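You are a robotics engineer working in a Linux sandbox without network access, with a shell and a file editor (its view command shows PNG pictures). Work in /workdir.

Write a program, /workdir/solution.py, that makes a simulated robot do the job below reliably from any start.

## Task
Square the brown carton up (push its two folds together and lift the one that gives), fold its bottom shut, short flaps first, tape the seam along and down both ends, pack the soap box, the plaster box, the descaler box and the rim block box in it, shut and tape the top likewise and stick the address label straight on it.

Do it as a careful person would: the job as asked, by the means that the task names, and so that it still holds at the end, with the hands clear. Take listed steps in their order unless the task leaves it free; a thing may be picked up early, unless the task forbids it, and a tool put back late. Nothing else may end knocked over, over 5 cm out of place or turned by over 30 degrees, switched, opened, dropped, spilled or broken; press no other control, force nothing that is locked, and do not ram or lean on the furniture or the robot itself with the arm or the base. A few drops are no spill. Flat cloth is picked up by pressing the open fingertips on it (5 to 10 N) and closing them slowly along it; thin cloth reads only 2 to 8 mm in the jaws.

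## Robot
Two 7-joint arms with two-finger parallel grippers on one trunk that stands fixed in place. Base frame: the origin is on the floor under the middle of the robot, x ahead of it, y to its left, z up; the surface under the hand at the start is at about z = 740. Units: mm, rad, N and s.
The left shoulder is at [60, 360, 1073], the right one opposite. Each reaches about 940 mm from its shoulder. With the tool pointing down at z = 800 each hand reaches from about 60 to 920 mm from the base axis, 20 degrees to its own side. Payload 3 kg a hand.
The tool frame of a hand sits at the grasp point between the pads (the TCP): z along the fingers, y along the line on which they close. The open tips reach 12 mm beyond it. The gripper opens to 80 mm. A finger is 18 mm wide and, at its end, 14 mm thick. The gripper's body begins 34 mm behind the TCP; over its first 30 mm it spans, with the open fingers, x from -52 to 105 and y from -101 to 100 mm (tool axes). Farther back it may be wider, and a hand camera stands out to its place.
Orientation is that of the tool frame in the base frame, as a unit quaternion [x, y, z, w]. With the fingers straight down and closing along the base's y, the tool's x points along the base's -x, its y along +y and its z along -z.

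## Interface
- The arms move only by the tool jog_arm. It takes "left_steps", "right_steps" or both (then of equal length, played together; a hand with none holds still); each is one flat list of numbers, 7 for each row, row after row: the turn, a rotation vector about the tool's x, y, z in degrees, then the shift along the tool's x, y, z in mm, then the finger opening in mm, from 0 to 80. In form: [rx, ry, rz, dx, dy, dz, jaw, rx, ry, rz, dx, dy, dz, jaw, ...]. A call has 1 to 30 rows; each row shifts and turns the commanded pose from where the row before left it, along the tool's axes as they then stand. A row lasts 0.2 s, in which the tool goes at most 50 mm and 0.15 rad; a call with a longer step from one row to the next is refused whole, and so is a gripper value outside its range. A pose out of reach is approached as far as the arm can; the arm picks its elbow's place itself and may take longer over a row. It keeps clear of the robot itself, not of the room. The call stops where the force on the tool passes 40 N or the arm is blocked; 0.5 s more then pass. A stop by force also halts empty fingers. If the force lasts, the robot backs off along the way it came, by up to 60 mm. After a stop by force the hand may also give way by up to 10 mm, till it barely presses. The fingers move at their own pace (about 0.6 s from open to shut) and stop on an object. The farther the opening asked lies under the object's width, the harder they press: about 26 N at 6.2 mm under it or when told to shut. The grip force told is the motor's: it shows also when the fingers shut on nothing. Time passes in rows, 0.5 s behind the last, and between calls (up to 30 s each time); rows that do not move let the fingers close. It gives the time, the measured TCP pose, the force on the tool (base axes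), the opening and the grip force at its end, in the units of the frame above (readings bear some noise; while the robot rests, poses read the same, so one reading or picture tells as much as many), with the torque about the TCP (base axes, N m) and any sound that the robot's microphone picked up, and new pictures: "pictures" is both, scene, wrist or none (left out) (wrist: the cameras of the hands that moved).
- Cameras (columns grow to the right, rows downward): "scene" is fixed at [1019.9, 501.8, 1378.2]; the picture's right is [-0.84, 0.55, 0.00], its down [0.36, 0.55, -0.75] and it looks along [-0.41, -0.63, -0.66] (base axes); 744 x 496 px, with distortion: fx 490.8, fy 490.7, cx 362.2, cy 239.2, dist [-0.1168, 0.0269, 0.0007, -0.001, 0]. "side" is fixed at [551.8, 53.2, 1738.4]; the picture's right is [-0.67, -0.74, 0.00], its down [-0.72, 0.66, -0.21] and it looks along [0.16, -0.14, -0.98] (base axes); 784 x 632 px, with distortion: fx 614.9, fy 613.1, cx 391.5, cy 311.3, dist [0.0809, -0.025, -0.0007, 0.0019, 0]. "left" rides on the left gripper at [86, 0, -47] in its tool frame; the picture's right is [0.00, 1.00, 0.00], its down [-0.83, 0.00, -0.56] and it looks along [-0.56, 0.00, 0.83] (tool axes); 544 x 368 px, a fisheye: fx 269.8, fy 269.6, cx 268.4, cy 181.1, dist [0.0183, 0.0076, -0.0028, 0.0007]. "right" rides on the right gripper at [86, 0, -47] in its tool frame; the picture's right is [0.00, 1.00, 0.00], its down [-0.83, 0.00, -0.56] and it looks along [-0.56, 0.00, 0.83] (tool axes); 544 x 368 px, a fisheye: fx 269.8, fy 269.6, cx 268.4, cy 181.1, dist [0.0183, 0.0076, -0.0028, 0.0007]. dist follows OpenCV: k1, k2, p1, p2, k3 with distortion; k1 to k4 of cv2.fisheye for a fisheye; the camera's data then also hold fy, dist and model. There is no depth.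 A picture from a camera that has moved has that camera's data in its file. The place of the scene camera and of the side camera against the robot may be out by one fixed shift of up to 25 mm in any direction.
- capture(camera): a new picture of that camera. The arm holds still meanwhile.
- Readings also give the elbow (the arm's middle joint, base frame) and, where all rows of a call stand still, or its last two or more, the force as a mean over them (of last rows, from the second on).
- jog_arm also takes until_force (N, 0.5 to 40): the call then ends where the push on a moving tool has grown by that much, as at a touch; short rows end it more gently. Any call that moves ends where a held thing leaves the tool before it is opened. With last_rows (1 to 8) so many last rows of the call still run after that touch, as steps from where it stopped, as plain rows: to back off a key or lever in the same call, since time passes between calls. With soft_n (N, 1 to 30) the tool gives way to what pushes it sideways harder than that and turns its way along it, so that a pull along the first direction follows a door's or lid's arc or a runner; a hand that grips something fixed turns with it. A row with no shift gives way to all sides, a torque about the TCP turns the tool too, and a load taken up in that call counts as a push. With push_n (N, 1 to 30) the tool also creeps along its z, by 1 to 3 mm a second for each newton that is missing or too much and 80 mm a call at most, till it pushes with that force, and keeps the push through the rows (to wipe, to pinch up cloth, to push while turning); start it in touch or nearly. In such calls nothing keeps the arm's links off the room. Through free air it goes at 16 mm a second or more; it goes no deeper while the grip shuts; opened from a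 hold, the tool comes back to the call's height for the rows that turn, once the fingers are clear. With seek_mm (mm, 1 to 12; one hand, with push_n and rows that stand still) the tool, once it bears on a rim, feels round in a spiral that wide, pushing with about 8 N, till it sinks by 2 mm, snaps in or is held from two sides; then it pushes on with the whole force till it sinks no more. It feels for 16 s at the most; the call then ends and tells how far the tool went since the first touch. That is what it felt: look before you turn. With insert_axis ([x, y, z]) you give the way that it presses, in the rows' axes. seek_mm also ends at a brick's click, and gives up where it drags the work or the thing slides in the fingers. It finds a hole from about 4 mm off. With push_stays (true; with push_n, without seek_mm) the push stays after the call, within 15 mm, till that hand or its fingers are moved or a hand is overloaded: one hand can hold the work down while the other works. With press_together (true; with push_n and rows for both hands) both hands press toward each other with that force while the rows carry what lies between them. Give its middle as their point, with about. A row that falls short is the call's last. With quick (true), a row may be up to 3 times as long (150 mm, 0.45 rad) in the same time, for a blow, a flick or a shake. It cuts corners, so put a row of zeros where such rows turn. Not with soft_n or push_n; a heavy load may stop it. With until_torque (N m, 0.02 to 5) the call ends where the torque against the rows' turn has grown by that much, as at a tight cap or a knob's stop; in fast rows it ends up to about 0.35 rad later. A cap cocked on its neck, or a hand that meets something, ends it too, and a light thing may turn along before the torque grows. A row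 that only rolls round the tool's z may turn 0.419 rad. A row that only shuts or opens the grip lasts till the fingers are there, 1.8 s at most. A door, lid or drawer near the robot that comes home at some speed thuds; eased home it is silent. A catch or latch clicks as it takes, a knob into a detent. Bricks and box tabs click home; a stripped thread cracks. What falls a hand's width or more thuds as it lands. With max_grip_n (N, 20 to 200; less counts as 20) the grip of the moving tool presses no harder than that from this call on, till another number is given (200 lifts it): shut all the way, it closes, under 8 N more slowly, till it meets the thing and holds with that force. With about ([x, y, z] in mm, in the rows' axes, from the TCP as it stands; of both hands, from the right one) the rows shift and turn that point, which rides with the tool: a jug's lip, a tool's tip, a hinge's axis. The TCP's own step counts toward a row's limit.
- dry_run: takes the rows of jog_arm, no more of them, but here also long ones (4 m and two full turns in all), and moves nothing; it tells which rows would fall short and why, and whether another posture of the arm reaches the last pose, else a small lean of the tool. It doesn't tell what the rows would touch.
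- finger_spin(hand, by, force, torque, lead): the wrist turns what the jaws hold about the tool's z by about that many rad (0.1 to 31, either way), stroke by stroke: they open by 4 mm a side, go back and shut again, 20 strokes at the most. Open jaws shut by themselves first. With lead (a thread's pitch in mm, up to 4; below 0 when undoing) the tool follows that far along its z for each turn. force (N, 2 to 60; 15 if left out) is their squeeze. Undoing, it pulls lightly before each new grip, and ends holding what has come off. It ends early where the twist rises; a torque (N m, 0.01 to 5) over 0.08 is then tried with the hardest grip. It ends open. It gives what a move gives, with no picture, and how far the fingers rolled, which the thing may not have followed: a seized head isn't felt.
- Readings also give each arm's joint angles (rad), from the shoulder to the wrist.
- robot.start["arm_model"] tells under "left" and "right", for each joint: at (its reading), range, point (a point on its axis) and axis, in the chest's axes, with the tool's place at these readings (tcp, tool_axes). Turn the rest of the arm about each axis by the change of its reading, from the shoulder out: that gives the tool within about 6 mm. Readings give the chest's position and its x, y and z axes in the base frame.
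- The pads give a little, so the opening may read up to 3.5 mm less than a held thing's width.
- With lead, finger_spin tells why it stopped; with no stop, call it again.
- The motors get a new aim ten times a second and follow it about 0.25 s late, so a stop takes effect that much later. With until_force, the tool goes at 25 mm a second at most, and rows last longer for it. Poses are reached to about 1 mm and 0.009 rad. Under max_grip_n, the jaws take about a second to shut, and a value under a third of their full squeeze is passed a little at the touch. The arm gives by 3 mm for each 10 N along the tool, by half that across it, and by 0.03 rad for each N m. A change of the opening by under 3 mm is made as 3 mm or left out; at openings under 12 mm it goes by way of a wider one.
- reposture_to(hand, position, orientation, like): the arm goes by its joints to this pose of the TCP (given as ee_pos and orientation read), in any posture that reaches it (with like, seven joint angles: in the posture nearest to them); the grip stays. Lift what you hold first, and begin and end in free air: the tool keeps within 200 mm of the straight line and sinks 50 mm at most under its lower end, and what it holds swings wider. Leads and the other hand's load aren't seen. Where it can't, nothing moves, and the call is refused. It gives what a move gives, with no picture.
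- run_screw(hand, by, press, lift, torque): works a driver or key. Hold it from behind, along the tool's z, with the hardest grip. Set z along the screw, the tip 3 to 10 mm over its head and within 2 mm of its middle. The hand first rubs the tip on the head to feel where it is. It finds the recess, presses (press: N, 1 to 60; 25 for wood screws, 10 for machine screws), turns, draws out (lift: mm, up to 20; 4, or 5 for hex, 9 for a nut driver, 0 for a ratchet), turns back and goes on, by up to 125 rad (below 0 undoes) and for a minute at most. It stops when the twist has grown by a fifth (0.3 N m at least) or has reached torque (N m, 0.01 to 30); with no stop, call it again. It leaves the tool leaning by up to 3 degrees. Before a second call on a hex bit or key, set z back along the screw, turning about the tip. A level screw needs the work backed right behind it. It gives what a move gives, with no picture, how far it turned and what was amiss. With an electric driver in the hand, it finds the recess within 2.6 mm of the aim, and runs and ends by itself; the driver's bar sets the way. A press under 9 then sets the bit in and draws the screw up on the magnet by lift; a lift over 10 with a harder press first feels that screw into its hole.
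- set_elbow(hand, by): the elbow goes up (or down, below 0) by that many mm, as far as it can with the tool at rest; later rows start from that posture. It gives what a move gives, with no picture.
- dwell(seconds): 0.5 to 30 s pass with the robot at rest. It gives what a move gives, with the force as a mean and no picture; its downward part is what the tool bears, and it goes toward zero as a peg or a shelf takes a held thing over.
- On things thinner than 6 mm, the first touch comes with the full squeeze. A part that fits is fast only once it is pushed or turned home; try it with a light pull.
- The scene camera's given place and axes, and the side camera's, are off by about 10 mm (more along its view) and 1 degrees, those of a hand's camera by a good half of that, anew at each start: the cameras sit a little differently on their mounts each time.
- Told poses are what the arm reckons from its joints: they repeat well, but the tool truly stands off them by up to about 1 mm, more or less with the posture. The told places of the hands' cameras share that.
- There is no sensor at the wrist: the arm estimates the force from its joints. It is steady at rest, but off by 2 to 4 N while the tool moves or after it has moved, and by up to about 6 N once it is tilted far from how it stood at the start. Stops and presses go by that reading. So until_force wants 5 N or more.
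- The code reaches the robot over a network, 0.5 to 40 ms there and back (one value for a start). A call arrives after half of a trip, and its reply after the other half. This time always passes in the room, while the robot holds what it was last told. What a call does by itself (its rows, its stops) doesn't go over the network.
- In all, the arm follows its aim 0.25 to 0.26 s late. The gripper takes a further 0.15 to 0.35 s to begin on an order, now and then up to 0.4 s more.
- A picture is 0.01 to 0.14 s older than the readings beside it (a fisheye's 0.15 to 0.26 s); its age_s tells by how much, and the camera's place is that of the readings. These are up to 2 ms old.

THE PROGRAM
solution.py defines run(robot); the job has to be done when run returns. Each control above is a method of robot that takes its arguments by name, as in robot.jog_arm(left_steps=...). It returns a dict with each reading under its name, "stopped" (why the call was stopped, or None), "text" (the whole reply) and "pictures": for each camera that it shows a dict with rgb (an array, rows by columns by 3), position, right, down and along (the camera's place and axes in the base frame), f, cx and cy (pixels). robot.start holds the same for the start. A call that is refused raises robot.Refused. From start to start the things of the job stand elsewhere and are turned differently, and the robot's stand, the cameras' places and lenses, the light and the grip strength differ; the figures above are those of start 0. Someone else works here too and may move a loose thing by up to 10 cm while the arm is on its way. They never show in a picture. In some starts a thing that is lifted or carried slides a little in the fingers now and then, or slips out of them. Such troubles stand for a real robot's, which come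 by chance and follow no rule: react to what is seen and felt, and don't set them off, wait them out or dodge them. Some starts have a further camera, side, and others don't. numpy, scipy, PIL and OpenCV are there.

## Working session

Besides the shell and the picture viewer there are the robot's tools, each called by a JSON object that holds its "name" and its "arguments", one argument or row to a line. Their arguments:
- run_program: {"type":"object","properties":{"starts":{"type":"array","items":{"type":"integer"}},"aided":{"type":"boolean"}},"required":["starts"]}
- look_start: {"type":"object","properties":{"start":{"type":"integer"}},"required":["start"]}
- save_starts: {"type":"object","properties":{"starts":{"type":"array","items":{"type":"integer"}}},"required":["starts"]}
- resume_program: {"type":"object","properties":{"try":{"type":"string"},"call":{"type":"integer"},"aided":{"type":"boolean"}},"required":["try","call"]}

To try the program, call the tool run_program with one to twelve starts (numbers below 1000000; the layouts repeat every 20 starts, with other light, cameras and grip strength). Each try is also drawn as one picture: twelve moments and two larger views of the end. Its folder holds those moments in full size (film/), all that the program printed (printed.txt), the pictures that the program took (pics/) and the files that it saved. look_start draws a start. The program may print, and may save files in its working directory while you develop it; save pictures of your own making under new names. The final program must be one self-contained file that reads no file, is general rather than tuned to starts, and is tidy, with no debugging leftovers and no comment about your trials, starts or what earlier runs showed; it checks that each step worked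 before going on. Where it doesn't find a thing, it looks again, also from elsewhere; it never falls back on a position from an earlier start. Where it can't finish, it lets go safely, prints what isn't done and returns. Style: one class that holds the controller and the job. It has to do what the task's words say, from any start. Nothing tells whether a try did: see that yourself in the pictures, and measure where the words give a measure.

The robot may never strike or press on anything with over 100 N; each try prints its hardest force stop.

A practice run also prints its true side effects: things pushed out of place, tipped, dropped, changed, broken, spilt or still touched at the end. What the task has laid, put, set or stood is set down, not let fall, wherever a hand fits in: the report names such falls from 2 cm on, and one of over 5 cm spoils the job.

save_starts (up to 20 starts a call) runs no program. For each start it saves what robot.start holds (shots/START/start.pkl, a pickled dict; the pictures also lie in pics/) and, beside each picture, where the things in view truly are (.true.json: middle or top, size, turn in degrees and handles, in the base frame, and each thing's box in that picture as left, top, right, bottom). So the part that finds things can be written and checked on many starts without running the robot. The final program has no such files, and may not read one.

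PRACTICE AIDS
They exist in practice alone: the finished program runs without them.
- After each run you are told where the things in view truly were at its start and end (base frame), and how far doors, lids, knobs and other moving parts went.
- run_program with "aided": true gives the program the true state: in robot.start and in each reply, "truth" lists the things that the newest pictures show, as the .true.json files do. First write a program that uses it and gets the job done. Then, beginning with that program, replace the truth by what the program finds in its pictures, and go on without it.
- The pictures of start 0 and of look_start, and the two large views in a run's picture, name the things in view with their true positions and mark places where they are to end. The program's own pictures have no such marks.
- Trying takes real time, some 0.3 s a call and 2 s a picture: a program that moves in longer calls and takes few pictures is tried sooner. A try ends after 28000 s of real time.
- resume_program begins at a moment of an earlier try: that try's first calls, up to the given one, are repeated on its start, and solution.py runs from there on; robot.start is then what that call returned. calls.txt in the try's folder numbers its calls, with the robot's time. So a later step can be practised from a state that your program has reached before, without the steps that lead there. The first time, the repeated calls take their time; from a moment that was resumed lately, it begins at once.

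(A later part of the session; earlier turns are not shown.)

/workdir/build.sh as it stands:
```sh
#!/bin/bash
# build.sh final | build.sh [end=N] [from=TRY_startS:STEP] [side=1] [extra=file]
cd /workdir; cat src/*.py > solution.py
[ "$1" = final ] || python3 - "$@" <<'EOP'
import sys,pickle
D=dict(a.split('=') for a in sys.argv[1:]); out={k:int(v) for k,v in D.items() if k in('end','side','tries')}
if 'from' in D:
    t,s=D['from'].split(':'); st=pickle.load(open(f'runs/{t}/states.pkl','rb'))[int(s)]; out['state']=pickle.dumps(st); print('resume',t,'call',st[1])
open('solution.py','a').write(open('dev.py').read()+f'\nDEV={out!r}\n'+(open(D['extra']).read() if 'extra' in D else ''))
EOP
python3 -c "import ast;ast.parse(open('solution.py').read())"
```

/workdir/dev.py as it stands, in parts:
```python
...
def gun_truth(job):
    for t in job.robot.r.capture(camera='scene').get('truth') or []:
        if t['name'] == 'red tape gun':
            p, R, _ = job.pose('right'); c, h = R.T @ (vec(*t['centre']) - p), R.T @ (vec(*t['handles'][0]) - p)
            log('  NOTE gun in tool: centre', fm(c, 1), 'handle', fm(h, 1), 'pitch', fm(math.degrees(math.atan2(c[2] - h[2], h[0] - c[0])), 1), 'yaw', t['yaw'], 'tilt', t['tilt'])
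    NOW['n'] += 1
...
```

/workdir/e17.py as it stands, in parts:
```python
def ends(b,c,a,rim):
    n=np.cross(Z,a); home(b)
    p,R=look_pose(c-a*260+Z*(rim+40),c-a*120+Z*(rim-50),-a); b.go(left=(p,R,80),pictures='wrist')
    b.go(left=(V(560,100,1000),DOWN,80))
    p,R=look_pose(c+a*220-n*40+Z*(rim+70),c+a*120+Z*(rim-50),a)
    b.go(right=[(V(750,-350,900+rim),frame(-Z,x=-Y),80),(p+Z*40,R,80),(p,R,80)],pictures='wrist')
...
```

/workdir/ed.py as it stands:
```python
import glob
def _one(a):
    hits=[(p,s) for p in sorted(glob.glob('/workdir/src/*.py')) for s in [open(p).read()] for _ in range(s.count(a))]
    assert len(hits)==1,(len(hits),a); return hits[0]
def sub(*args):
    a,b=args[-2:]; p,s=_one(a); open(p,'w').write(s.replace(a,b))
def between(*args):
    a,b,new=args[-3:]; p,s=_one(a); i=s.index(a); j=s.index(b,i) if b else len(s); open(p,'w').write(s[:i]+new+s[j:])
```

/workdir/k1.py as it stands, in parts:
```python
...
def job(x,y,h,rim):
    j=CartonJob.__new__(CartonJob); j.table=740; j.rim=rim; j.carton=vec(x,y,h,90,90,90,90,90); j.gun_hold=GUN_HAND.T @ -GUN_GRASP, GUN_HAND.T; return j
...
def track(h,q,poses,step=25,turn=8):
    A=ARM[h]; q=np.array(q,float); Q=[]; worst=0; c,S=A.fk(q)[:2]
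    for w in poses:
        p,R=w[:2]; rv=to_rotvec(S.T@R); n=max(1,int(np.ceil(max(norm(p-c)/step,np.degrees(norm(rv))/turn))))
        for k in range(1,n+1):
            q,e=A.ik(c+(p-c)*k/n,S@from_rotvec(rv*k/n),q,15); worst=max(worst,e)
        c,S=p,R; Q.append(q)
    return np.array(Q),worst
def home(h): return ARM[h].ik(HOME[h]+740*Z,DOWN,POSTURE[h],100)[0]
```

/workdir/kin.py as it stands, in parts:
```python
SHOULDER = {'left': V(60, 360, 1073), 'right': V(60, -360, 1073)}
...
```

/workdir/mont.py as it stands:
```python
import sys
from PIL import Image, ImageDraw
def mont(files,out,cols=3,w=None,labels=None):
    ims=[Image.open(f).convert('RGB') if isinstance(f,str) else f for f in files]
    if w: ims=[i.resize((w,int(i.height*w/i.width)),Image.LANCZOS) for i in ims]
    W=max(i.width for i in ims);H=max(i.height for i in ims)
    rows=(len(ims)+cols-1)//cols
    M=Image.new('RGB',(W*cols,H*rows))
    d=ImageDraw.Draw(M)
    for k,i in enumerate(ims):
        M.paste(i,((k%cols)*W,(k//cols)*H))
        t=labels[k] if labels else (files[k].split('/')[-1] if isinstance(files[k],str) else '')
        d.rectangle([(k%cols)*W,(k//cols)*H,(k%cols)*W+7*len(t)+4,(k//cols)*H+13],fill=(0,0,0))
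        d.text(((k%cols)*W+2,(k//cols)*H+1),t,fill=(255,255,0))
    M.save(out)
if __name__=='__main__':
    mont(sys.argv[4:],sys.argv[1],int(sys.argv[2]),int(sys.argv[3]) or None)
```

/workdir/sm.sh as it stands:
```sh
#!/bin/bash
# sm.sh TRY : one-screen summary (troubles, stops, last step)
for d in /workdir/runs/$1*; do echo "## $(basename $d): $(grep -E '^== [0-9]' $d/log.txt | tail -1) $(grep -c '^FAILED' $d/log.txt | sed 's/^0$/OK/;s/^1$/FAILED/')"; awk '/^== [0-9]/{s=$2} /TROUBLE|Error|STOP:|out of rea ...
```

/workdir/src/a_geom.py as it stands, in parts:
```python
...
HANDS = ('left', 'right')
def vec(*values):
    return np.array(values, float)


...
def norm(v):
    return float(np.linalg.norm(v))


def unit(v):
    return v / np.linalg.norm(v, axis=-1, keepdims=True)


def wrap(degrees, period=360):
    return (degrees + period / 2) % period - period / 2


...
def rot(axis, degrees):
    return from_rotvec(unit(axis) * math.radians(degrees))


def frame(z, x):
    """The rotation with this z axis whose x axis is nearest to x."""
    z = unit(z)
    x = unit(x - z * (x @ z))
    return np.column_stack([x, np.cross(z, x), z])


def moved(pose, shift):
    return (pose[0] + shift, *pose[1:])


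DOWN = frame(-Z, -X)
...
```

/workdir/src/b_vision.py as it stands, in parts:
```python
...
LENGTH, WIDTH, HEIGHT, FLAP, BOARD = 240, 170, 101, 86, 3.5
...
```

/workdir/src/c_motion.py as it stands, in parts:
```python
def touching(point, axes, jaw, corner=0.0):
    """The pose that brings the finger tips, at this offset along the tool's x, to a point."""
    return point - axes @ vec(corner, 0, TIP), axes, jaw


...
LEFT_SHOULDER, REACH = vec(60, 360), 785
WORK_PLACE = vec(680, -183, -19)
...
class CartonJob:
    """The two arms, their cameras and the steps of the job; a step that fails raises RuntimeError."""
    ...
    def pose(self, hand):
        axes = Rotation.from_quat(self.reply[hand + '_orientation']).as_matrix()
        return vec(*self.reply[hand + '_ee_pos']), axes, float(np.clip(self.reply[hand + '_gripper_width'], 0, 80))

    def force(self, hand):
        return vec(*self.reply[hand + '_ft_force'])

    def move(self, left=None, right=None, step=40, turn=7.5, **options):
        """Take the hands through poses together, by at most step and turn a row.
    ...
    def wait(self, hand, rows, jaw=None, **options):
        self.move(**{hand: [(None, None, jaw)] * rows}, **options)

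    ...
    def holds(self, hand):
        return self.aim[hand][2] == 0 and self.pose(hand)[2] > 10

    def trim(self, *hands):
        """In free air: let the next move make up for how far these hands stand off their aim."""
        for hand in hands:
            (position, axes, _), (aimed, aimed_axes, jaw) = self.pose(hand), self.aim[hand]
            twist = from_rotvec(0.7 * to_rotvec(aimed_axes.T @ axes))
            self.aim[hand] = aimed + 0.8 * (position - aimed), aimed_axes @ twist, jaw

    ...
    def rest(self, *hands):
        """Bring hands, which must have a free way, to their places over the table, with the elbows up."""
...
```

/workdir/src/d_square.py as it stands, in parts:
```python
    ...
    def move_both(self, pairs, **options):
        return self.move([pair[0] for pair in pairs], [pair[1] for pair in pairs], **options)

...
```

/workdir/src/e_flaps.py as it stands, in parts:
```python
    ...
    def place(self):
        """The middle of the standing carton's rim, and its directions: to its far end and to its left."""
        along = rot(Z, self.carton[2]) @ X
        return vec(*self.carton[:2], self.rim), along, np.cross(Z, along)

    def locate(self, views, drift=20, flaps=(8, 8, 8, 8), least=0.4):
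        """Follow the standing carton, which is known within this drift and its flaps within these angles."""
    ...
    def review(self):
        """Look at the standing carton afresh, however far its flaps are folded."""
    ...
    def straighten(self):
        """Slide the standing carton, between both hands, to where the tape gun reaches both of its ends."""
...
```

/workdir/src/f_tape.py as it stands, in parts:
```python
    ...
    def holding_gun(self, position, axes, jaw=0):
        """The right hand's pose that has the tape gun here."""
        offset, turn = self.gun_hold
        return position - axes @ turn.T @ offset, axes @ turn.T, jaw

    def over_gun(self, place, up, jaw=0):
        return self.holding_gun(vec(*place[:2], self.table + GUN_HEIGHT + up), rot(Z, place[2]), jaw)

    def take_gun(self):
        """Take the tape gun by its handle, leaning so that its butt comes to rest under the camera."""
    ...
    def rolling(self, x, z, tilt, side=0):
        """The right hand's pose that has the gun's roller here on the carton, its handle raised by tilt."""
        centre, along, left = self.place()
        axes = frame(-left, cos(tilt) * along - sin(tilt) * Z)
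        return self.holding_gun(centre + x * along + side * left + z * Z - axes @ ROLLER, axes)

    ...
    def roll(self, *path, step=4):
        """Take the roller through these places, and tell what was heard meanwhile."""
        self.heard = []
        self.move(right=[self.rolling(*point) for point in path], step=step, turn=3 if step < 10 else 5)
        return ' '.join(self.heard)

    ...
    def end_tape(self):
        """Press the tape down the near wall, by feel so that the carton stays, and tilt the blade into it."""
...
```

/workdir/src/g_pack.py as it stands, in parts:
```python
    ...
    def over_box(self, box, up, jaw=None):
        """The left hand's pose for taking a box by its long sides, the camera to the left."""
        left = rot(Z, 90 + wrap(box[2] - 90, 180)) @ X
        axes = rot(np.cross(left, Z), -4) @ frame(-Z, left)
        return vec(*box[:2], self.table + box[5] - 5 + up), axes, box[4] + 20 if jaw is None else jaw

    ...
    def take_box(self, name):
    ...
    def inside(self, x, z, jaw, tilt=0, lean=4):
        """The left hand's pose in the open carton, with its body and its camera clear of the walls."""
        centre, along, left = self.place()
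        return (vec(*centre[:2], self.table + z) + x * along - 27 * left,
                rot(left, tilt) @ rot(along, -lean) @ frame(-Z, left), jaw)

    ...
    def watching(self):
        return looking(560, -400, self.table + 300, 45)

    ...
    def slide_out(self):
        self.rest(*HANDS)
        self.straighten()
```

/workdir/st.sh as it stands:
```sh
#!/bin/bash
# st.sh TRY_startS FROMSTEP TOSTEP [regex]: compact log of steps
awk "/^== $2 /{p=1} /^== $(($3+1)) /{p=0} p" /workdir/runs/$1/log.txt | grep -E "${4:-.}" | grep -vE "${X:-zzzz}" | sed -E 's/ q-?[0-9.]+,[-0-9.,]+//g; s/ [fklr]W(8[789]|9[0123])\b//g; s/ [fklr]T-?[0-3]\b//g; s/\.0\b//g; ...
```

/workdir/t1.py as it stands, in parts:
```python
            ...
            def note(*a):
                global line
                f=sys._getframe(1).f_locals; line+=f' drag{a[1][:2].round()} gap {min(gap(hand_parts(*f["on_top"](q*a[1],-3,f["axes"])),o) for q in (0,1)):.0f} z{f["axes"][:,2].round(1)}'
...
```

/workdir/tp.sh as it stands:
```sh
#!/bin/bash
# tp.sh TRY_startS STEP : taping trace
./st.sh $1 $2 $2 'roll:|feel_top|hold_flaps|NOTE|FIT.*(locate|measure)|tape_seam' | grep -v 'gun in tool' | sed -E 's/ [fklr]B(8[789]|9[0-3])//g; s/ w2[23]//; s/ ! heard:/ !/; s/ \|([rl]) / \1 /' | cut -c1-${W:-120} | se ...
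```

```bash
cd /workdir; cat > t.py <<'EOF'
from ed import sub, between
between('    def slide_out(self):',None,'''    def slide_out(self):
        """Push the packed carton out by its near end, being too heavy to be slid that way by its sides."""
        def pushing(x, z):
            return touching(vec(*centre[:2], self.table + z) + (x - LENGTH / 2 - BOARD) * along - 10 * left,
                            frame(along - 0.6 * Z, -Z), 80, -9)

        centre, along, left = self.place()
        way = (WORK_PLACE - centre)[:2] @ along[:2]
        self.rest('right')
        if way > 8:
            self.move([self.inside(0, 270, 80), (vec(470, 60, self.table + 270), DOWN), pushing(-60, 200),
                       pushing(-25, 50)])
            self.move(pushing(way, 50), step=5)
            self.move([pushing(way - 30, 50), pushing(way - 70, 230)], step=20)
            self.carton[:2] += way * along[:2]
        self.rest('left')
        self.review()
        self.straighten()
''')
between("    def straighten(self):","    def fold_short_flaps",'''    def straighten(self):
        """Slide the standing carton, between both hands, to where the tape gun reaches both of its ends."""
        def clamp(place, depth, up=0):
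            along, left, _ = rot(Z, place[2]).T
            point = vec(*place[:2], self.rim - 28 + up) - 55 * along
            return [touching(point + side * (WIDTH / 2 + BOARD - depth) * left,
                             rot(along, -52 * side) @ frame(-Z, side * left), 80, -9) for side in (1, -1)]

        def in_place(slack):
            return norm((self.carton[:3] - WORK_PLACE) / (14, 14, 4)) < slack

        if in_place(1):
            return
        start = self.carton[:3].copy()
        self.rest(*HANDS)
        self.move_both([clamp(start, -50, 170), clamp(start, -35, 40)])
        self.trim(*HANDS)
        self.move(*clamp(start, -10), step=15)
        self.move(*clamp(start, 7), step=3)
        self.note('clamp', self.force('left'), self.force('right'))
        self.move_both([clamp(start + part * (WORK_PLACE - start), 7) for part in (0.5, 1)], step=6, turn=1.5)
        self.move(*clamp(WORK_PLACE, -10), step=5)
        self.move_both([clamp(WORK_PLACE, -35, 40), clamp(WORK_PLACE, -50, 170)], step=25)
        self.carton[:3] = WORK_PLACE
        self.rest(*HANDS)
        self.review()
        if not in_place(1.4):
            raise RuntimeError('the carton does not slide into place')

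''')
sub('''        self.locate(views, 8, (10, 10, 10, 10))
''','''        self.locate(views, 8, (10, 10, 10, 10))
        self.rest(*HANDS)
''')
sub('''                    self.review()
                    self.rest(*HANDS)
''','''                    self.review()
''')
EOF
python3 t.py; grep -n -A2 'self.review()' src/*.py | grep -v def | cut -c1-120;  ./build.sh from=082_start4:10 end=16 tries=2
```

```text
src/e_flaps.py:53:        self.review()
src/e_flaps.py-54-        if not in_place(1.4):
src/e_flaps.py-55-            raise RuntimeError('the carton does not slide into place')
--
src/e_flaps.py:145:        self.review()
src/e_flaps.py-146-        if self.carton[[4, 6]].min() < 28:
src/e_flaps.py-147-            raise RuntimeError('a long flap springs back too far')
--
src/f_tape.py:282:        self.review()
src/f_tape.py-283-        if self.carton[4:].max() > 25:
src/f_tape.py-284-            raise RuntimeError('the carton does not stand open')
--
src/g_pack.py:192:        self.review()
src/g_pack.py-193-        self.straighten()
--
src/z_run.py:34:                    self.review()
src/z_run.py-35-                step()
src/z_run.py-36-                return True
resume 082_start4 call 262
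```

{"name": "resume_program", "arguments": {
  "try": "082_start4",
  "call": 262,
  "aided": true
}}

```text
start 4: the program ran to its end; ended at 888 s after 151 calls; force stops 0; side effects: none; picture: runs/084_start4/film.png
truly, at the start (base frame, mm): brown carton middle [705.0, -167.0, 742.0], turned -78.0 degrees; soap box middle [725.0, 38.0, 755.0], turned -60.0 degrees; brown carton inside top [661.0, -176.0, 828.0], turned -78.0 degrees; plaster box middle [792.0, 183.0, 753.0], turned -109.0 degrees; descaler box middle [621.0, 26.0, 757.0], turned -116.0 degrees; rim block box middle [675.0, 163.0, 756.0], turned -75.0 degrees; address label middle [895.0, 44.0, 815.0], turned -108.0 degrees; brown carton front bottom flap middle [613.0, -186.0, 742.0], turned to 0.0 degrees (shut 90.0, open 0.0); brown carton left bottom flap middle [609.0, -151.0, 749.0], turned to 0.0 degrees (shut 90.0, open 0.0); brown carton back bottom flap middle [649.0, -353.0, 752.0], turned to 0.0 degrees (shut 90.0, open 0.0); brown carton right bottom flap middle [660.0, -386.0, 745.0], turned to -0.0 degrees (shut 90.0, open 0.0); brown carton left wall middle [697.0, -132.0, 749.0], turned to 2.0 degrees (shut 90.0, open 0.0); brown carton back wall middle [741.0, -333.0, 752.0], turned to 178.0 degrees (shut 90.0, open 0.0); brown carton right wall middle [748.0, -367.0, 745.0], turned to 2.0 degrees (shut 90.0, open 0.0); label feeder middle [920.0, 36.0, 777.0], turned -108.0 degrees; brown carton left top flap middle [785.0, -113.0, 749.0], turned to 0.0 degrees (shut 90.0, open 0.0)
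truly, at the end (base frame, mm): brown carton middle [700.0, -96.0, 792.0], turned -19.0 degrees; plaster box middle [666.0, -202.0, 820.0], turned -109.0 degrees; rim block box middle [743.0, -233.0, 763.0], turned -109.0 degrees; address label middle [895.0, 44.0, 815.0], turned -108.0 degrees; brown carton front top flap middle [686.0, -137.0, 843.0], turned to 90.3 degrees (shut 90.0, open 0.0); label feeder middle [920.0, 36.0, 777.0], turned -108.0 degrees; brown carton left top flap middle [600.0, -152.0, 839.0], turned to 90.0 degrees (shut 90.0, open 0.0); brown carton right top flap middle [748.0, -206.0, 839.0], turned to 90.0 degrees (shut 90.0, open 0.0); brown carton back top flap middle [663.0, -221.0, 843.0], turned to 90.2 degrees (shut 90.0, open 0.0); brown carton back wall middle [649.0, -262.0, 792.0], turned to 92.2 degrees (shut 90.0, open 0.0); brown carton front bottom flap middle [686.0, -137.0, 742.0], turned to 90.0 degrees (shut 90.0, open 0.0); brown carton right wall middle [790.0, -219.0, 792.0], turned to 87.8 degrees (shut 90.0, open 0.0); brown carton left wall middle [559.0, -140.0, 792.0], turned to 87.8 degrees (shut 90.0, open 0.0); brown carton left bottom flap middle [600.0, -152.0, 745.0], turned to 89.7 degrees (shut 90.0, open 0.0); brown carton right bottom flap middle [748.0, -206.0, 745.0], turned to 89.7 degrees (shut 90.0, open 0.0); brown carton back bottom flap middle [663.0, -221.0, 742.0], turned to 90.0 degrees (shut 90.0, open 0.0)
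truly, parts that move: brown carton front bottom flap turns from 90 (shut) to 0 (open) degrees: 0 at the start, 0 to 90.2 on the way, 90 at the end; brown carton left bottom flap turns from 90 (shut) to 0 (open) degrees: 0 at the start, 0 to 89.9 on the way, 89.7 at the end; brown carton back bottom flap turns from 90 (shut) to 0 (open) degrees: 0 at the start, 0 to 90.1 on the way, 90 at the end; brown carton right bottom flap turns from 90 (shut) to 0 (open) degrees: -0 at the start, -0 to 89.9 on the way, 89.7 at the end; brown carton left wall turns from 90 (shut) to 0 (open) degrees: 2 at the start, 2 to 87.9 on the way, 87.8 at the end; brown carton back wall turns from 90 (shut) to 0 (open) degrees: 178 at the start, 92.2 to 178 on the way, 92.2 at the end; brown carton right wall turns from 90 (shut) to 0 (open) degrees: 2 at the start, 2 to 87.8 on the way, 87.8 at the end; brown carton left top flap turns from 90 (shut) to 0 (open) degrees: 0 at the start, 0 to 134.7 on the way, 90 at the end
Trouble: a pose was out of reach
Trouble: a pose was out of reach
```

```bash
cd /workdir; W=260 ./sm.sh 084; W=130 ./st.sh 084_start4 10 10 'straighten|NOTE' | sed -E 's/ [fklr][BT](8[789]|9[0-3])//g'; W=110 ./tp.sh 084_start4 13 12,52
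```

```text
## 084_start4: == 14 peel the label FAILED
  s14 [402] 880s peel_label:1461 |l 771,71,990 F2,1,-0 w40 ! left hand out of reach, approached as far as the arm can: row 5 (row 5: the arm is stretched; short by 29.0 mm and 0.07 rad)
  s14 TROUBLE a pose was out of reach
  s14 [403] 881s withdraw:1522 |l 770,71,992 F1,0,-1 w40 ! left hand out of reach, approached as far as the arm can: row 1 (row 1: the arm is stretched; short by 8.0 mm and 0.0 rad)
  s14 [404] 882s withdraw:1522 |l 769,70,996 F1,2,-1 w40 ! left hand out of reach, approached as far as the arm can: row 1 (row 1: the arm is stretched; short by 16.0 mm and 0.0 rad)
  s14 [406] 883s withdraw:1523 |l 768,69,1003 F1,0,0 w40 |r 600,-419,1080 F-1,-1,-2 w80 ! left hand out of reach, approached as far as the arm can: row 1 (row 1: the arm is stretched; short by 8.0 mm and 0.0 rad)
  s14 [407] 884s withdraw:1523 |l 767,69,1005 F1,1,-0 w40 |r 600,-419,1080 F-1,-1,-2 w80 ! left hand out of reach, approached as far as the arm can: row 1 (row 1: the arm is stretched; short by 21.0 mm and 0.0 rad)
  s14 TROUBLE a pose was out of reach
  s14 [408] 885s withdraw:1522 |l 765,67,1009 F0,1,-0 w40 ! left hand out of reach, approached as far as the arm can: row 1 (row 1: the arm is stretched; short by 6.0 mm and 0.0 rad)
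273 straighten |l 692,1,854 F1,-4,-2 w80 |r 592,-257,855 F1,-1,-3 w80 h-22 c=692,-149
274 straighten |l 683,-23,814 F1,-3,-1 w80 |r 599,-233,813 F2,-0,-1 w80 h-22 c=692,-149
275 straighten |l 680,-33,815 F4,7,-2 w80 |r 604,-224,814 F-4,-12,-2 w80 h-22 c=692.5,-148.5
  NOTE clamp 3.9,6.6,-1.7 -4.1,-11.5,-2
276 straighten |l 663,-67,815 F4,9,-0 w80 |r 595,-262,813 F-4,-9,-2 w80 h-19 c=677.5,-180.5
277 straighten |l 665,-58,815 F0,-4,-0 w80 |r 591,-272,813 F-1,1,-2 w80 h-19 c=677,-181
278 straighten |l 678,-20,984 F2,-3,-0 w80 |r 577,-311,983 F1,-1,-3 w80 h-19 c=677,-181
343 roll r 872,-247,972 F1,-0,-8 fT90 kT90 lT90 rT90 h-19 c=674.5,-179
344 roll r 872,-246,972 F0,0,-8 ! rip fT90 kT90 lT90 rT90 h-19 c=674.5,-179
345 roll r 873,-246,981 F-0,1,-9 ! snap, rip fT90 kT90 lT90 rT90 h-19 c=674.5,
346 roll r 872,-247,992 F2,-1,-8 ! rip fT90 kT90 lT90 rT90 h-19 c=674.5,-179
347 roll r 873,-246,1010 F1,0,-9 fT90 kT90 lT90 rT90 h-19 c=674.5,-179
348 roll r 873,-247,1010 F1,0,-9 fT90 kT90 lT90 rT90 h-19 c=674.5,-179
349 roll r 779,-213,1073 F2,-0,-9 fT90 kT90 lT90 rT90 h-19 c=674.5,-179
350 feel_top STOP:row 13 (right hand): changed by as much as was asked|r 780,-212,1053 F-1,1,-6 ! r
351 feel_top r 779,-212,1053 F-0,2,-6 fT90 kT90 lT90 rT90 h-19 c=674.5,-179
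  NOTE creep 10.7 3.6
352 roll r 674,-172,1052 F3,-1,12 ! rip, rip, rip fT90 kT90 lT90 rT90 h-19 c=6
353 tape_seam l 611,-160,884 F2,1,0 w27 fT90 kT90 lT90 rT90 h-19 c=674.5,-179
354 tape_seam l 666,-121,882 F1,-2,0 w80 fT90 kT90 lT90 rT90 h-19 c=674.5,-179
355 tape_seam l 664,-120,860 F-0,-1,12 w80 fT90 kT90 lT90 rT90 h-19 c=674.5,-179
359 roll r 512,-112,1017 F4,0,2 w24 ! rip, rip, rip, rip fT90 kT90 lT90 rT90 h-19 
360 roll r 452,-90,1000 F3,0,-2 w24 ! rip fT90 kT90 lT90 rT90 h-19 c=674.5,-179
361 roll r 384,-64,950 F0,-0,-8 fT90 kT90 lT90 rT90 h-19 c=674.5,-179
362 roll r 394,-68,949 F0,1,-9 fT90 kT90 lT90 rT90 h-19 c=674.5,-179
  NOTE wall -115.1 -6.4,2.6,-7.9
364 roll r 408,-72,949 F0,1,-9 w25 fT90 kT90 lT90 rT90 h-19 c=674.5,-179
365 roll r 393,-67,937 F1,1,-8 w25 fT90 kT90 lT90 rT90 h-19 c=674.5,-179
  NOTE wall -114.7 -3.1,3.2,-10.2
367 roll r 408,-71,937 F2,1,-9 w25 fT90 kT90 lT90 rT90 h-19 c=674.5,-179
368 roll r 394,-66,929 F2,1,-8 w25 fT90 kT90 lT90 rT90 h-19 c=674.5,-179
  NOTE wall -114.9 -3.3,1.6,-8.1
370 roll r 408,-70,928 F3,0,-8 w25 fT90 kT90 lT90 rT90 h-19 c=674.5,-179
371 roll r 394,-65,920 F3,1,-7 w25 fT90 kT90 lT90 rT90 h-19 c=674.5,-179
  NOTE wall -115 -3.8,3.5,-7.6
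373 roll r 408,-70,920 F2,1,-8 w25 fT90 kT90 lT90 rT90 h-19 c=674.5,-179
374 roll r 393,-65,912 F2,0,-8 w25 fT90 kT90 lT90 rT90 h-19 c=674.5,-179
  NOTE wall -115.2 -3.4,3.5,-7.1
376 roll r 407,-69,911 F2,-0,-8 w25 fT90 kT90 lT90 rT90 h-19 c=674.5,-179
377 roll r 423,-75,916 F-2,1,-9 w25 fT90 kT90 lT90 rT90 h-19 c=674.5,-179
378 roll r 441,-82,938 F1,0,-10 w25 fT90 kT90 lT90 rT90 h-19 c=674.5,-179
379 roll r 464,-90,960 F-6,3,-6 w25 ! snap fT90 kT90 lT90 rT90 h-19 c=674.5,-179
380 roll r 421,-74,996 F2,0,-8 w25 fT90 kT90 lT90 rT90 h-19 c=674.5,-179
381 tape_seam l 663,-121,928 F0,-3,-2 w80 fT90 kT90 lT90 rT90 h-19 c=674.5,-179
383 roll r 495,-315,1145 F1,0,-8 fT90 kT90 lT90 rT90 h-19 c=674.5,-179
  FIT35 locate 673.2,-177.5,-18.6,91.8,88.6,90,90.8,90 q0.81 fT90 kT90 lT90 rT90 h-19 c=67
  NOTE contrast 13.9,13.2,13.6,13.6,12.4,12.7,12.8,13.6,13.4,13.3,12.9,12.8,13.3,12.3,12.6,13.2,13.4,12.6
  NOTE contrast 86.8,85.5,85.8,83.6,82.5,85.5,84.8,84.4,85.4,84,83.8,84.3,85.1,84.1,83.6,83.4,82.8,82.8
```

```bash
cd /workdir; grep -E 'end_tape' runs/084_start4/log.txt | sed -E 's/ q[-0-9.,]+//; s/ TR.*//' | cut -c1-150; awk '/^== 14/{p=1} p' runs/084_start4/log.txt | head -8 | sed -E 's/ TR.*//' | cut -c1-220;  awk '/^== 14/{p=1} p' runs/082_start5/log.txt | head -14 | sed -E 's/ TR.*//' | cut -c1-140
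```

```text
[363] 802s end_tape:1104 |r 424,-78,948 F-6,3,-8 w25 ! heard: rip, rip
[366] 808s end_tape:1104 |r 424,-77,938 F-3,3,-10 w25 ! heard: snap, rip
[369] 814s end_tape:1104 |r 424,-76,928 F-3,2,-8 w25
[372] 819s end_tape:1104 |r 424,-76,919 F-4,4,-8 w25 ! heard: rip
[375] 825s end_tape:1104 |r 424,-75,912 F-3,4,-7 w25
== 14 peel the label
[398] 875s look_round:1280 |l 700,111,999 F1,-1,-1 w80 q0.3,0.8,0.1,1.1,0.1,1.6,0.3
[399] 876s look_round:1281 |l 700,111,999 F1,-1,-1 w80 q0.3,0.8,0.1,1.1,0.1,1.6,0.3
[400] 877s look_round:1280 |l 690,210,1000 F-0,-2,-2 w80 q0.2,0.5,0.1,1.5,-0.1,1.4,-0.3
[401] 878s look_round:1281 |l 690,210,999 F-0,-2,-2 w80 q0.2,0.5,0.1,1.5,-0.1,1.4,-0.3
  FIT36 find_level:1266 white 876.8,50.7,72.3 q0.47 from 868,52,78 address label=895,44,815/-108.0 
[402] 880s peel_label:1461 |l 771,71,990 F2,1,-0 w40 q0.6,1.2,-0.3,0.5,-0.2,1.7,-0.0 ! left hand out of reach, approached as far as the arm can: row 5 (row 5: the arm is stretched; short by 29.0 mm and 0.07 rad)
  NOTE
== 14 peel the label
[384] 855s look_round:1234 |l 700,110,1001 F2,0,0 w80 q0.3,0.8,0.1,1.1,0.1,1.6,0.3
[385] 856s look_round:1235 |l 700,111,1000 F3,1,2 w80 q0.3,0.8,0.1,1.1,0.1,1.6,0.3
[386] 859s look_round:1234 |l 690,211,1000 F2,2,0 w80 q0.2,0.5,0.1,1.5,-0.1,1.4,-0.3
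[387] 860s look_round:1235 |l 690,211,1000 F2,2,0 w80 q0.2,0.5,0.1,1.5,-0.1,1.4,-0.3
  FIT108 find_level:1220 white 881.2,73.4,28.7 q0.91 from 880,72,30 address label=883,73,815/-61.0 
[388] 863s peel_label:1412 |l 799,29,854 F-0,2,-1 w40 q0.6,1.0,-0.1,1.3,-0.9,0.7,0.2
[389] 864s peel_label:1414 |l 799,29,854 F-0,4,-1 w40 q0.6,1.0,-0.1,1.3,-0.9,0.7,0.2
  FIT109 peel_label:1414 white 882.2,73.1,28.9 q0.89 from 881,73,29 address label=883,73,815/-61.0 
[390] 866s peel_label:1418 |l 839,50,824 F2,3,-1 w40 q0.5,1.1,-0.1,1.0,-0.9,0.7,0.1
[391] 869s peel_label:1419 |l 844,53,839 F7,2,8 w0 q0.5,1.1,-0.1,1.0,-0.9,0.7,0.1
[392] 874s peel_label:1420 |l 858,61,938 F2,1,2 w0 q0.5,1.0,-0.1,1.0,-0.8,0.8,-0.1
[393] 876s peel_label:1421 |l 787,23,993 F2,2,4 w0 q0.6,0.7,-0.1,1.3,-0.9,0.8,0.0
[394] 877s peel_label:1422 |l 786,22,993 F1,2,3 w0 q0.6,0.7,-0.1,1.3,-0.9,0.8,0.0
```

```bash
cd /workdir; cat offv.py | tail -20; grep -h 'find_level.*white' runs/082_start*/log.txt | awk '{print $4,$5,$7}' | tr '\n' ';'; python3 mont.py /tmp/m.png 2 544 runs/084_start4/fit036_0.png runs/084_start4/fit036_1.png
```

```text
    out,T,S=pickle.load(open(f'/workdir/runs/{t}_start{s}/survey.pkl','rb'))
    return {h:[make_view(r['pictures'][h],(vec(*r[h+'_ee_pos']),Rotation.from_quat(r[h+'_orientation']).as_matrix(),r[h+'_gripper_width']),np.zeros(6)) for r in out] for h in HANDS},T
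def draw(v,parts,k=1.5):
    im=Image.fromarray(v.rgb).resize((int(544*k),int(368*k)),Image.BICUBIC); d=ImageDraw.Draw(im)
    _,px,n,sd=visible_edges(parts,v)
    for p,m,s in zip((px+.5)*k-.5,n,sd):
        t=m[::-1]*[1,-1]*1.2; d.line([tuple(p-t),tuple(p+t)],fill=(255,0,0) if s else (0,255,255))
    return im
def ready(s):
    cal=pickle.load(open('cal.pkl','rb')); W,T=survey(s)
    for h in HANDS:
        for v in W[h]: remount(v,cal[s,h]); v.free=free_pixels(v)
        c=table_colour(W[h],740)
        for v in W[h]: develop(v,c)
    return W,T

def load_fit(f):
    guess,span,colour,vs=pickle.load(open(f,'rb')); V=[SimpleNamespace(**v) for v in vs]
    for v in V: develop(v,v.ground)
    return V,guess,span
893.5,100.1,2.1 q0.91 892,100,6;893.6,100.2,1.9 q0.88 892,100,6;893.6,100.6,2.0 q0.86 892,100,6;893.6,100.3,1.9 q0.88 892,100,6;893.6,100.3,1.9 q0.86 892,100,6;871.4,32.2,72.4 q0.75 868,44,78;871.1,32.4,72.0 q0.78 872,44,78;871.4,32.5,72.2 q0.77 872,44,78;870.9,32.4,71.8 q0.76 868,48,78;871.0,32.4,72.1 q0.77 872,44,78;880.6,73.3,28.9 q0.92 880,72,30;880.4,73.4,29.1 q0.91 880,72,30;880.5,73.4,28.9 q0.92 880,72,30;880.6,73.4,29.0 q0.92 880,72,30;880.6,73.4,28.9 q0.91 880,72,30;880.6,73.4,28.9 q0.92 880,72,30;881.2,73.4,28.7 q0.91 880,72,30;911.6,108.3,36.0 q0.93 912,108,36;911.4,108.4,36.0 q0.94 912,108,36;911.3,108.6,36.0 q0.94 912,108,36;911.4,108.4,36.1 q0.94 912,108,36;911.5,108.4,36.1 q0.94 912,108,36;
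```

View /tmp/m.png

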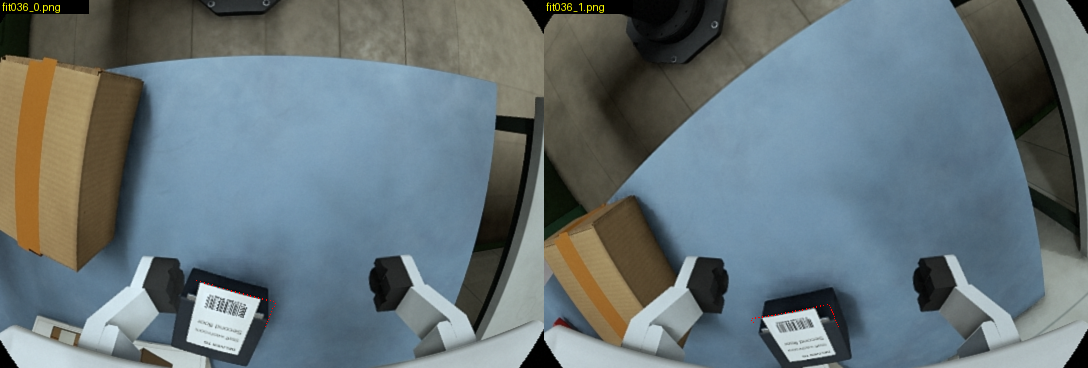

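```bash
cd /workdir; cat > t.py <<'EOF'
from ed import sub, between
sub("((700, 110, 0, -20), (690, 210, -35, -15))","((700, 110, 0, -6), (690, 210, -35, -6))")
sub("if found['label'] is not None:","if found['label'] is not None and abs(wrap(found['label'][2], 180)) < 60:")
between('    def end_tape(self):','    def feel_top','''    def end_tape(self):
        """Press the tape down the near wall, gently so that the carton stays, and tilt the blade into it."""
        self.roll((-135, 25, 40), (-156, 25, 34), (-156, -8, 27), step=10)
        for z in (-8, -20, -29, -37, -45):
            self.roll((-146, z, 27), step=10)
            self.move(right=self.rolling(-114, z, 27), step=3, until_force=8)
            self.move(right=self.rolling(-146, z, 27), step=12)
            if z < -30 and 'snap' in ' '.join(self.heard):
                break
        self.roll((-146, -40, 27), (-124, -40, 27))
        for tilt in (35, 45, 55):
            if 'snap' in self.roll((-124, -40, tilt)):
                break
        self.roll((-160, -40, 50), (-190, -20, 55), step=8)

''')
EOF
python3 t.py; cat > x1.py <<'EOF'
_steps=CartonJob.steps
def steps(job):
    def drop_gun(roll):
        job.take_gun(); p=job.gun_place
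        p=p-vec(40,0,0); job.move(right=job.over_gun(p,120),step=25)
        job.move(right=job.holding_gun(vec(p[0],p[1],740+100),rot(Z,p[2])@rot(X,roll)),step=15)
        job.wait('right',4,60); job.move(right=moved(job.aim['right'],150*Z)); job.rest('right'); gun_truth(job)
    def drop_box(name,axis,turn,up):
        job.move(right=job.watching()); job.take_box(name); p,R,_=job.taken_from
        job.move((vec(720,200,740+up+60),R,0)); job.move((vec(720,200,740+up),rot(R[:,axis],turn)@R,0),step=15)
        job.wait('left',4,80); job.taken_from=None; job.move(moved(job.aim['left'],150*Z)); job.rest('left')
    S=_steps(job)
    S[6:8]=[('g+',lambda:drop_gun(84),1),S[-1],('b',lambda:drop_box('rim block box',0,72,105),1),S[6],('b2',lambda:drop_box('descaler box',1,75,85),1),S[7]]
    return S
CartonJob.steps=steps
EOF
./build.sh from=078_start8:6 end=12 extra=x1.py tries=3
```

```text
resume 078_start8 call 164
```

{"name": "resume_program", "arguments": {
  "try": "078_start8",
  "call": 164,
  "aided": true
}}

```text
start 8: the program ran to its end; ended at 498 s after 75 calls; force stops 0; side effects: supplies rim block is still touched; picture: runs/085_start8/film.png
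truly, at the start (base frame, mm): brown carton middle [760.0, -165.0, 742.0], turned -90.0 degrees; soap box middle [770.0, 40.0, 755.0], turned -87.0 degrees; brown carton inside top [715.0, -165.0, 828.0], turned -90.0 degrees; plaster box middle [770.0, 165.0, 753.0], turned -94.0 degrees; descaler box middle [675.0, 40.0, 757.0], turned -92.0 degrees; rim block box middle [675.0, 165.0, 756.0], turned -85.0 degrees; address label middle [895.0, 70.0, 815.0], turned -90.0 degrees; brown carton back bottom flap middle [666.0, -335.0, 752.0], turned to 0.0 degrees (shut 90.0, open 0.0); brown carton right bottom flap middle [670.0, -370.0, 745.0], turned to -0.0 degrees (shut 90.0, open 0.0); brown carton back wall middle [760.0, -335.0, 752.0], turned to 178.0 degrees (shut 90.0, open 0.0); brown carton front bottom flap middle [666.0, -165.0, 742.0], turned to 0.0 degrees (shut 90.0, open 0.0); brown carton right wall middle [760.0, -370.0, 745.0], turned to 2.0 degrees (shut 90.0, open 0.0); brown carton left bottom flap middle [670.0, -130.0, 749.0], turned to 0.0 degrees (shut 90.0, open 0.0); brown carton left wall middle [760.0, -130.0, 749.0], turned to 2.0 degrees (shut 90.0, open 0.0); label feeder middle [921.0, 70.0, 777.0], turned -90.0 degrees; brown carton back top flap middle [854.0, -335.0, 752.0], turned to 0.0 degrees (shut 90.0, open 0.0)
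truly, at the end (base frame, mm): brown carton middle [659.0, -62.0, 792.0], turned -19.0 degrees; soap box middle [770.0, 40.0, 755.0], turned -87.0 degrees; brown carton inside top [631.0, -144.0, 748.0], turned -19.0 degrees; plaster box middle [770.0, 165.0, 753.0], turned -94.0 degrees; descaler box middle [675.0, 40.0, 757.0], turned -92.0 degrees; rim block box middle [712.0, 202.0, 902.0], turned -87.0 degrees; address label middle [895.0, 70.0, 815.0], turned -90.0 degrees; brown carton back top flap middle [607.0, -228.0, 886.0], turned to 0.1 degrees (shut 90.0, open 0.0); brown carton front top flap middle [659.0, -62.0, 886.0], turned to 0.1 degrees (shut 90.0, open 0.0); label feeder middle [921.0, 70.0, 777.0], turned -90.0 degrees; brown carton back wall middle [607.0, -228.0, 792.0], turned to 91.7 degrees (shut 90.0, open 0.0); brown carton right top flap middle [748.0, -184.0, 882.0], turned to 1.2 degrees (shut 90.0, open 0.0); brown carton left top flap middle [518.0, -105.0, 882.0], turned to 0.0 degrees (shut 90.0, open 0.0); brown carton front bottom flap middle [645.0, -103.0, 742.0], turned to 90.2 degrees (shut 90.0, open 0.0); brown carton left wall middle [518.0, -105.0, 792.0], turned to 88.3 degrees (shut 90.0, open 0.0); brown carton back bottom flap middle [621.0, -187.0, 742.0], turned to 90.2 degrees (shut 90.0, open 0.0)
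truly, parts that move: brown carton back bottom flap turns from 90 (shut) to 0 (open) degrees: 0 at the start, -0.9 to 90.3 on the way, 90.2 at the end; brown carton right bottom flap turns from 90 (shut) to 0 (open) degrees: -0 at the start, -0.1 to 140.9 on the way, 90 at the end; brown carton back wall turns from 90 (shut) to 0 (open) degrees: 178 at the start, 54 to 178 on the way, 91.7 at the end; brown carton front bottom flap turns from 90 (shut) to 0 (open) degrees: 0 at the start, -0.5 to 90.3 on the way, 90.2 at the end; brown carton right wall turns from 90 (shut) to 0 (open) degrees: 2 at the start, 2 to 126 on the way, 88.3 at the end; brown carton left bottom flap turns from 90 (shut) to 0 (open) degrees: 0 at the start, 0 to 124.5 on the way, 89.9 at the end; brown carton left wall turns from 90 (shut) to 0 (open) degrees: 2 at the start, 2 to 126 on the way, 88.3 at the end; brown carton back top flap turns from 90 (shut) to 0 (open) degrees: 0 at the start, -1.4 to 2 on the way, 0.1 at the end
Trouble: the tape gun did not lie flat
Trouble: a pose was out of reach
```

```bash
cd /workdir; W=170 ./st.sh 085_start8 6 9 'stroke|NOTE|==|reach|withdraw|FAIL' | sed -E 's/ [fklr][BT](8[789]|9[0-3])//g; s/ h-19 c=.*//'
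```

```text
== 6 g+
  NOTE gun in tool: centre -42.9,16.4,9.8 handle 46.9,0.1,-15.2 pitch 15.6 yaw 10 tilt 0
== done; resume step 7 at call 183
== 7 put the tape gun back
188 stroke |r 871,-574,930 F0,0,-0 w0
189 stroke |r 871,-575,877 F0,-0,0 w0
190 stroke STOP:row 9 (right hand): changed by as much as was asked|r 872,-574,867 F1,-0,0 w0
191 stroke |r 885,-490,833 F0,-1,-1 w0
192 stroke |r 885,-490,1054 F-1,-0,-1 w0
  NOTE TROUBLE the tape gun did not lie flat
193 withdraw |l 560,0,1060 F-1,2,-1 w80
194 withdraw |r 878,-489,1072 F-0,-0,-0 w0
195 withdraw |l 560,0,1060 F-1,2,-1 w80 |r 879,-489,1072 F-0,-0,-0 w0
  NOTE gun in tool: centre -44,17.4,9.2 handle 45.7,0.1,-16 pitch 15.7 yaw -3 tilt 0
== done; resume step 8 at call 219
== 8 b
  NOTE room rim block box 14.3
233 drop_box |l 719,200,877 F3,4,-3 w49 ! left hand out of reach, approached as far as the arm can: row 6 (row 6: the arm is stretched; short by 6 mm and 0.122 rad) 
  NOTE TROUBLE a pose was out of reach
234 withdraw |l 720,199,877 F1,4,-4 w49 ! left hand out of reach, approached as far as the arm can: row 1 (row 1: the arm is stretched; short by 9 mm and 0 rad)
235 withdraw |l 720,200,878 F1,3,-5 w49 ! left hand out of reach, approached as far as the arm can: row 1 (row 1: the arm is stretched; short by 19 mm and 0 rad) kB9
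236 withdraw |r 560,-400,1061 F-0,1,-1 w80
237 withdraw |l 719,201,900 F1,2,-1 w49 |r 559,-400,1061 F-1,0,-1 w80 ! left hand out of reach, approached as far as the arm can: row 2 (row 2: the arm is stretched; shor
238 withdraw |l 718,201,910 F-1,2,-1 w49 |r 559,-400,1060 F-0,0,-1 w80 ! left hand out of reach, approached as far as the arm can: row 1 (row 1: the arm is stretched; sho
FAILED gave up
```

```bash
cd /workdir; cat > t.py <<'EOF'
from ed import sub, between
sub("LEFT_SHOULDER, REACH = vec(60, 360), 785","SHOULDER, REACH = {'left': vec(60, 360), 'right': vec(60, -360)}, 785")
sub("norm(box[:2] - LEFT_SHOULDER)","norm(box[:2] - SHOULDER['left'])")
between("        backs, ups = {}, {}","        if self.taken_from and",'''        ups = {}
        for hand in HANDS:
            position, axes, _ = self.pose(hand)
            self.aim[hand] = position, axes, self.aim[hand][2]
            if hand == 'left' or not self.holds(hand):
                stretched = self.reply[hand + '_joint angles'][3] < 0.9
                inward = 40 * stretched * unit(vec(*(SHOULDER[hand] - position[:2]), 0))
                back = position - 20 * axes[:, 2] + inward
                ups[hand] = (vec(*(back + inward)[:2], max(back[2], self.table + 300, (self.rim or 0) + 120)),)
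                with suppress(RuntimeError):
                    self.move(**{hand: [(back,), ups[hand]]}, step=15)
        self.move(**ups, step=15)
''')
EOF
python3 t.py; sed -i "s/vec(720,200,/vec(680,270,/g; s/0,72,105/0,-72,105/; s/1,75,85/1,-75,85/" x1.py; python3 - <<'EOF'
import sys; sys.path.insert(0,'/workdir')
from k1 import *
j=job(631,-144,-19,842); p,R,_=j.over_box(vec(675,165,95,88,50,32),0)
for ax,t in ((0,-72),(1,-75),(1,75)):
    R2=rot(R[:,ax],t)@R; print(ax,t,'wrist',vec(680,270,830)-210*R2[:,2],'cam',vec(680,270,830)+R2@vec(100,0,-50), track('left',home('left'),[(vec(680,270,900),R),(vec(680,270,830),R2)]))
EOF
```

```text
0 -72 wrist [480.64 257.1  894.74] cam [623.84 366.31 838.44] (array([[-0.04,  0.45,  0.19,  1.93, -0.02,  0.75, -1.35],
       [ 1.13,  1.28, -0.89,  2.3 ,  0.29, -0.55, -0.55]]), np.float64(244.88908289236036))
1 -75 wrist [662.03 475.36 870.07] cam [674.06 337.9  741.38] (array([[-0.04,  0.45,  0.19,  1.93, -0.02,  0.75, -1.35],
       [-0.77,  1.02,  0.72,  1.78,  0.91,  1.05, -2.43]]), np.float64(0.040056624124623644))
1 75 wrist [697.31  72.2  898.37] cam [681.28 255.34 940.83] (array([[-0.04,  0.45,  0.19,  1.93, -0.02,  0.75, -1.35],
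       [ 0.58,  1.  , -0.21,  1.38, -0.82,  1.59, -0.72]]), np.float64(0.03717837757379277))
```

```bash
cd /workdir; sed -i "s/vec(680,270,/vec(650,270,/g; s/0,-72,105/0,70,108/; s/1,-75,85/1,78,85/" x1.py; sed -i "s/S\[6:8\]=\[('g+',lambda:drop_gun(84),1),S\[-1\],/S[6:8]=[/" x1.py; ./build.sh from=078_start8:6 end=10 extra=x1.py tries=3
```

```text
resume 078_start8 call 164
```

{"name": "resume_program", "arguments": {
  "try": "078_start8",
  "call": 164,
  "aided": true
}}

```text
start 8: the program ran to its end; ended at 405 s after 23 calls; force stops 0; side effects: none; picture: runs/086_start8/film.png
truly, at the start (base frame, mm): brown carton middle [760.0, -165.0, 742.0], turned -90.0 degrees; soap box middle [770.0, 40.0, 755.0], turned -87.0 degrees; brown carton inside top [715.0, -165.0, 828.0], turned -90.0 degrees; plaster box middle [770.0, 165.0, 753.0], turned -94.0 degrees; descaler box middle [675.0, 40.0, 757.0], turned -92.0 degrees; rim block box middle [675.0, 165.0, 756.0], turned -85.0 degrees; address label middle [895.0, 70.0, 815.0], turned -90.0 degrees; brown carton back bottom flap middle [666.0, -335.0, 752.0], turned to 0.0 degrees (shut 90.0, open 0.0); brown carton right bottom flap middle [670.0, -370.0, 745.0], turned to -0.0 degrees (shut 90.0, open 0.0); brown carton back wall middle [760.0, -335.0, 752.0], turned to 178.0 degrees (shut 90.0, open 0.0); brown carton front bottom flap middle [666.0, -165.0, 742.0], turned to 0.0 degrees (shut 90.0, open 0.0); brown carton right wall middle [760.0, -370.0, 745.0], turned to 2.0 degrees (shut 90.0, open 0.0); brown carton left bottom flap middle [670.0, -130.0, 749.0], turned to 0.0 degrees (shut 90.0, open 0.0); brown carton left wall middle [760.0, -130.0, 749.0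], turned to 2.0 degrees (shut 90.0, open 0.0); label feeder middle [921.0, 70.0, 777.0], turned -90.0 degrees; brown carton back top flap middle [854.0, -335.0, 752.0], turned to 0.0 degrees (shut 90.0, open 0.0)
truly, at the end (base frame, mm): brown carton middle [659.0, -62.0, 792.0], turned -19.0 degrees; soap box middle [770.0, 40.0, 755.0], turned -87.0 degrees; brown carton inside top [631.0, -144.0, 748.0], turned -19.0 degrees; plaster box middle [770.0, 165.0, 753.0], turned -94.0 degrees; descaler box middle [675.0, 40.0, 757.0], turned -92.0 degrees; rim block box middle [674.0, 164.0, 756.0], turned -85.0 degrees; address label middle [895.0, 70.0, 815.0], turned -90.0 degrees; brown carton front top flap middle [659.0, -62.0, 886.0], turned to 0.1 degrees (shut 90.0, open 0.0); brown carton back top flap middle [607.0, -228.0, 886.0], turned to 0.1 degrees (shut 90.0, open 0.0); brown carton left top flap middle [518.0, -105.0, 882.0], turned to 0.0 degrees (shut 90.0, open 0.0); brown carton back wall middle [607.0, -228.0, 792.0], turned to 91.7 degrees (shut 90.0, open 0.0); brown carton right top flap middle [748.0, -184.0, 882.0], turned to 1.2 degrees (shut 90.0, open 0.0); brown carton left wall middle [518.0, -105.0, 792.0], turned to 88.3 degrees (shut 90.0, open 0.0); brown carton front bottom flap middle [645.0, -103.0, 742.0], turned to 90.2 degrees (shut 90.0, open 0.0); brown carton left bottom flap middle [559.0, -118.0, 746.0], turned to 89.9 degrees (shut 90.0, open 0.0); brown carton right wall middle [748.0, -185.0, 792.0], turned to 88.3 degrees (shut 90.0, open 0.0)
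truly, parts that move: brown carton back bottom flap turns from 90 (shut) to 0 (open) degrees: 0 at the start, 0 to 90.2 on the way, 90.2 at the end; brown carton right bottom flap turns from 90 (shut) to 0 (open) degrees: -0 at the start, -0 to 90 on the way, 90 at the end; brown carton back wall turns from 90 (shut) to 0 (open) degrees: 178 at the start, 91.7 to 178 on the way, 91.7 at the end; brown carton front bottom flap turns from 90 (shut) to 0 (open) degrees: 0 at the start, 0 to 90.2 on the way, 90.2 at the end; brown carton right wall turns from 90 (shut) to 0 (open) degrees: 2 at the start, 2 to 88.3 on the way, 88.3 at the end; brown carton left bottom flap turns from 90 (shut) to 0 (open) degrees: 0 at the start, 0 to 89.9 on the way, 89.9 at the end; brown carton left wall turns from 90 (shut) to 0 (open) degrees: 2 at the start, 2 to 88.3 on the way, 88.3 at the end; brown carton back top flap turns from 90 (shut) to 0 (open) degrees: 0 at the start, 0 to 0.1 on the way, 0.1 at the end
Trouble: a pose was out of reach
```

```bash
cd /workdir; cat > x1.py <<'EOF'
_steps=CartonJob.steps
def steps(job):
    def drop_box(name,R,turn,up):
        job.move(right=job.watching()); job.take_box(name); R=job.taken_from[1] if R is None else R
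        job.move((vec(690,280,740+up+80),R,0)); job.move((vec(690,280,740+up),rot(X,turn)@R,0),step=15)
        job.wait('left',4,80); job.taken_from=None; job.move(moved(job.aim['left'],150*Z)); job.rest('left')
    S=_steps(job)
    S[6:8]=[('b',lambda:drop_box('rim block box',DOWN,-75,98),1),S[6],('b2',lambda:drop_box('descaler box',None,76,80),1),S[7]]
    return S
CartonJob.steps=steps
EOF
./build.sh from=078_start8:6 end=10 extra=x1.py tries=3
```

```text
resume 078_start8 call 164
```

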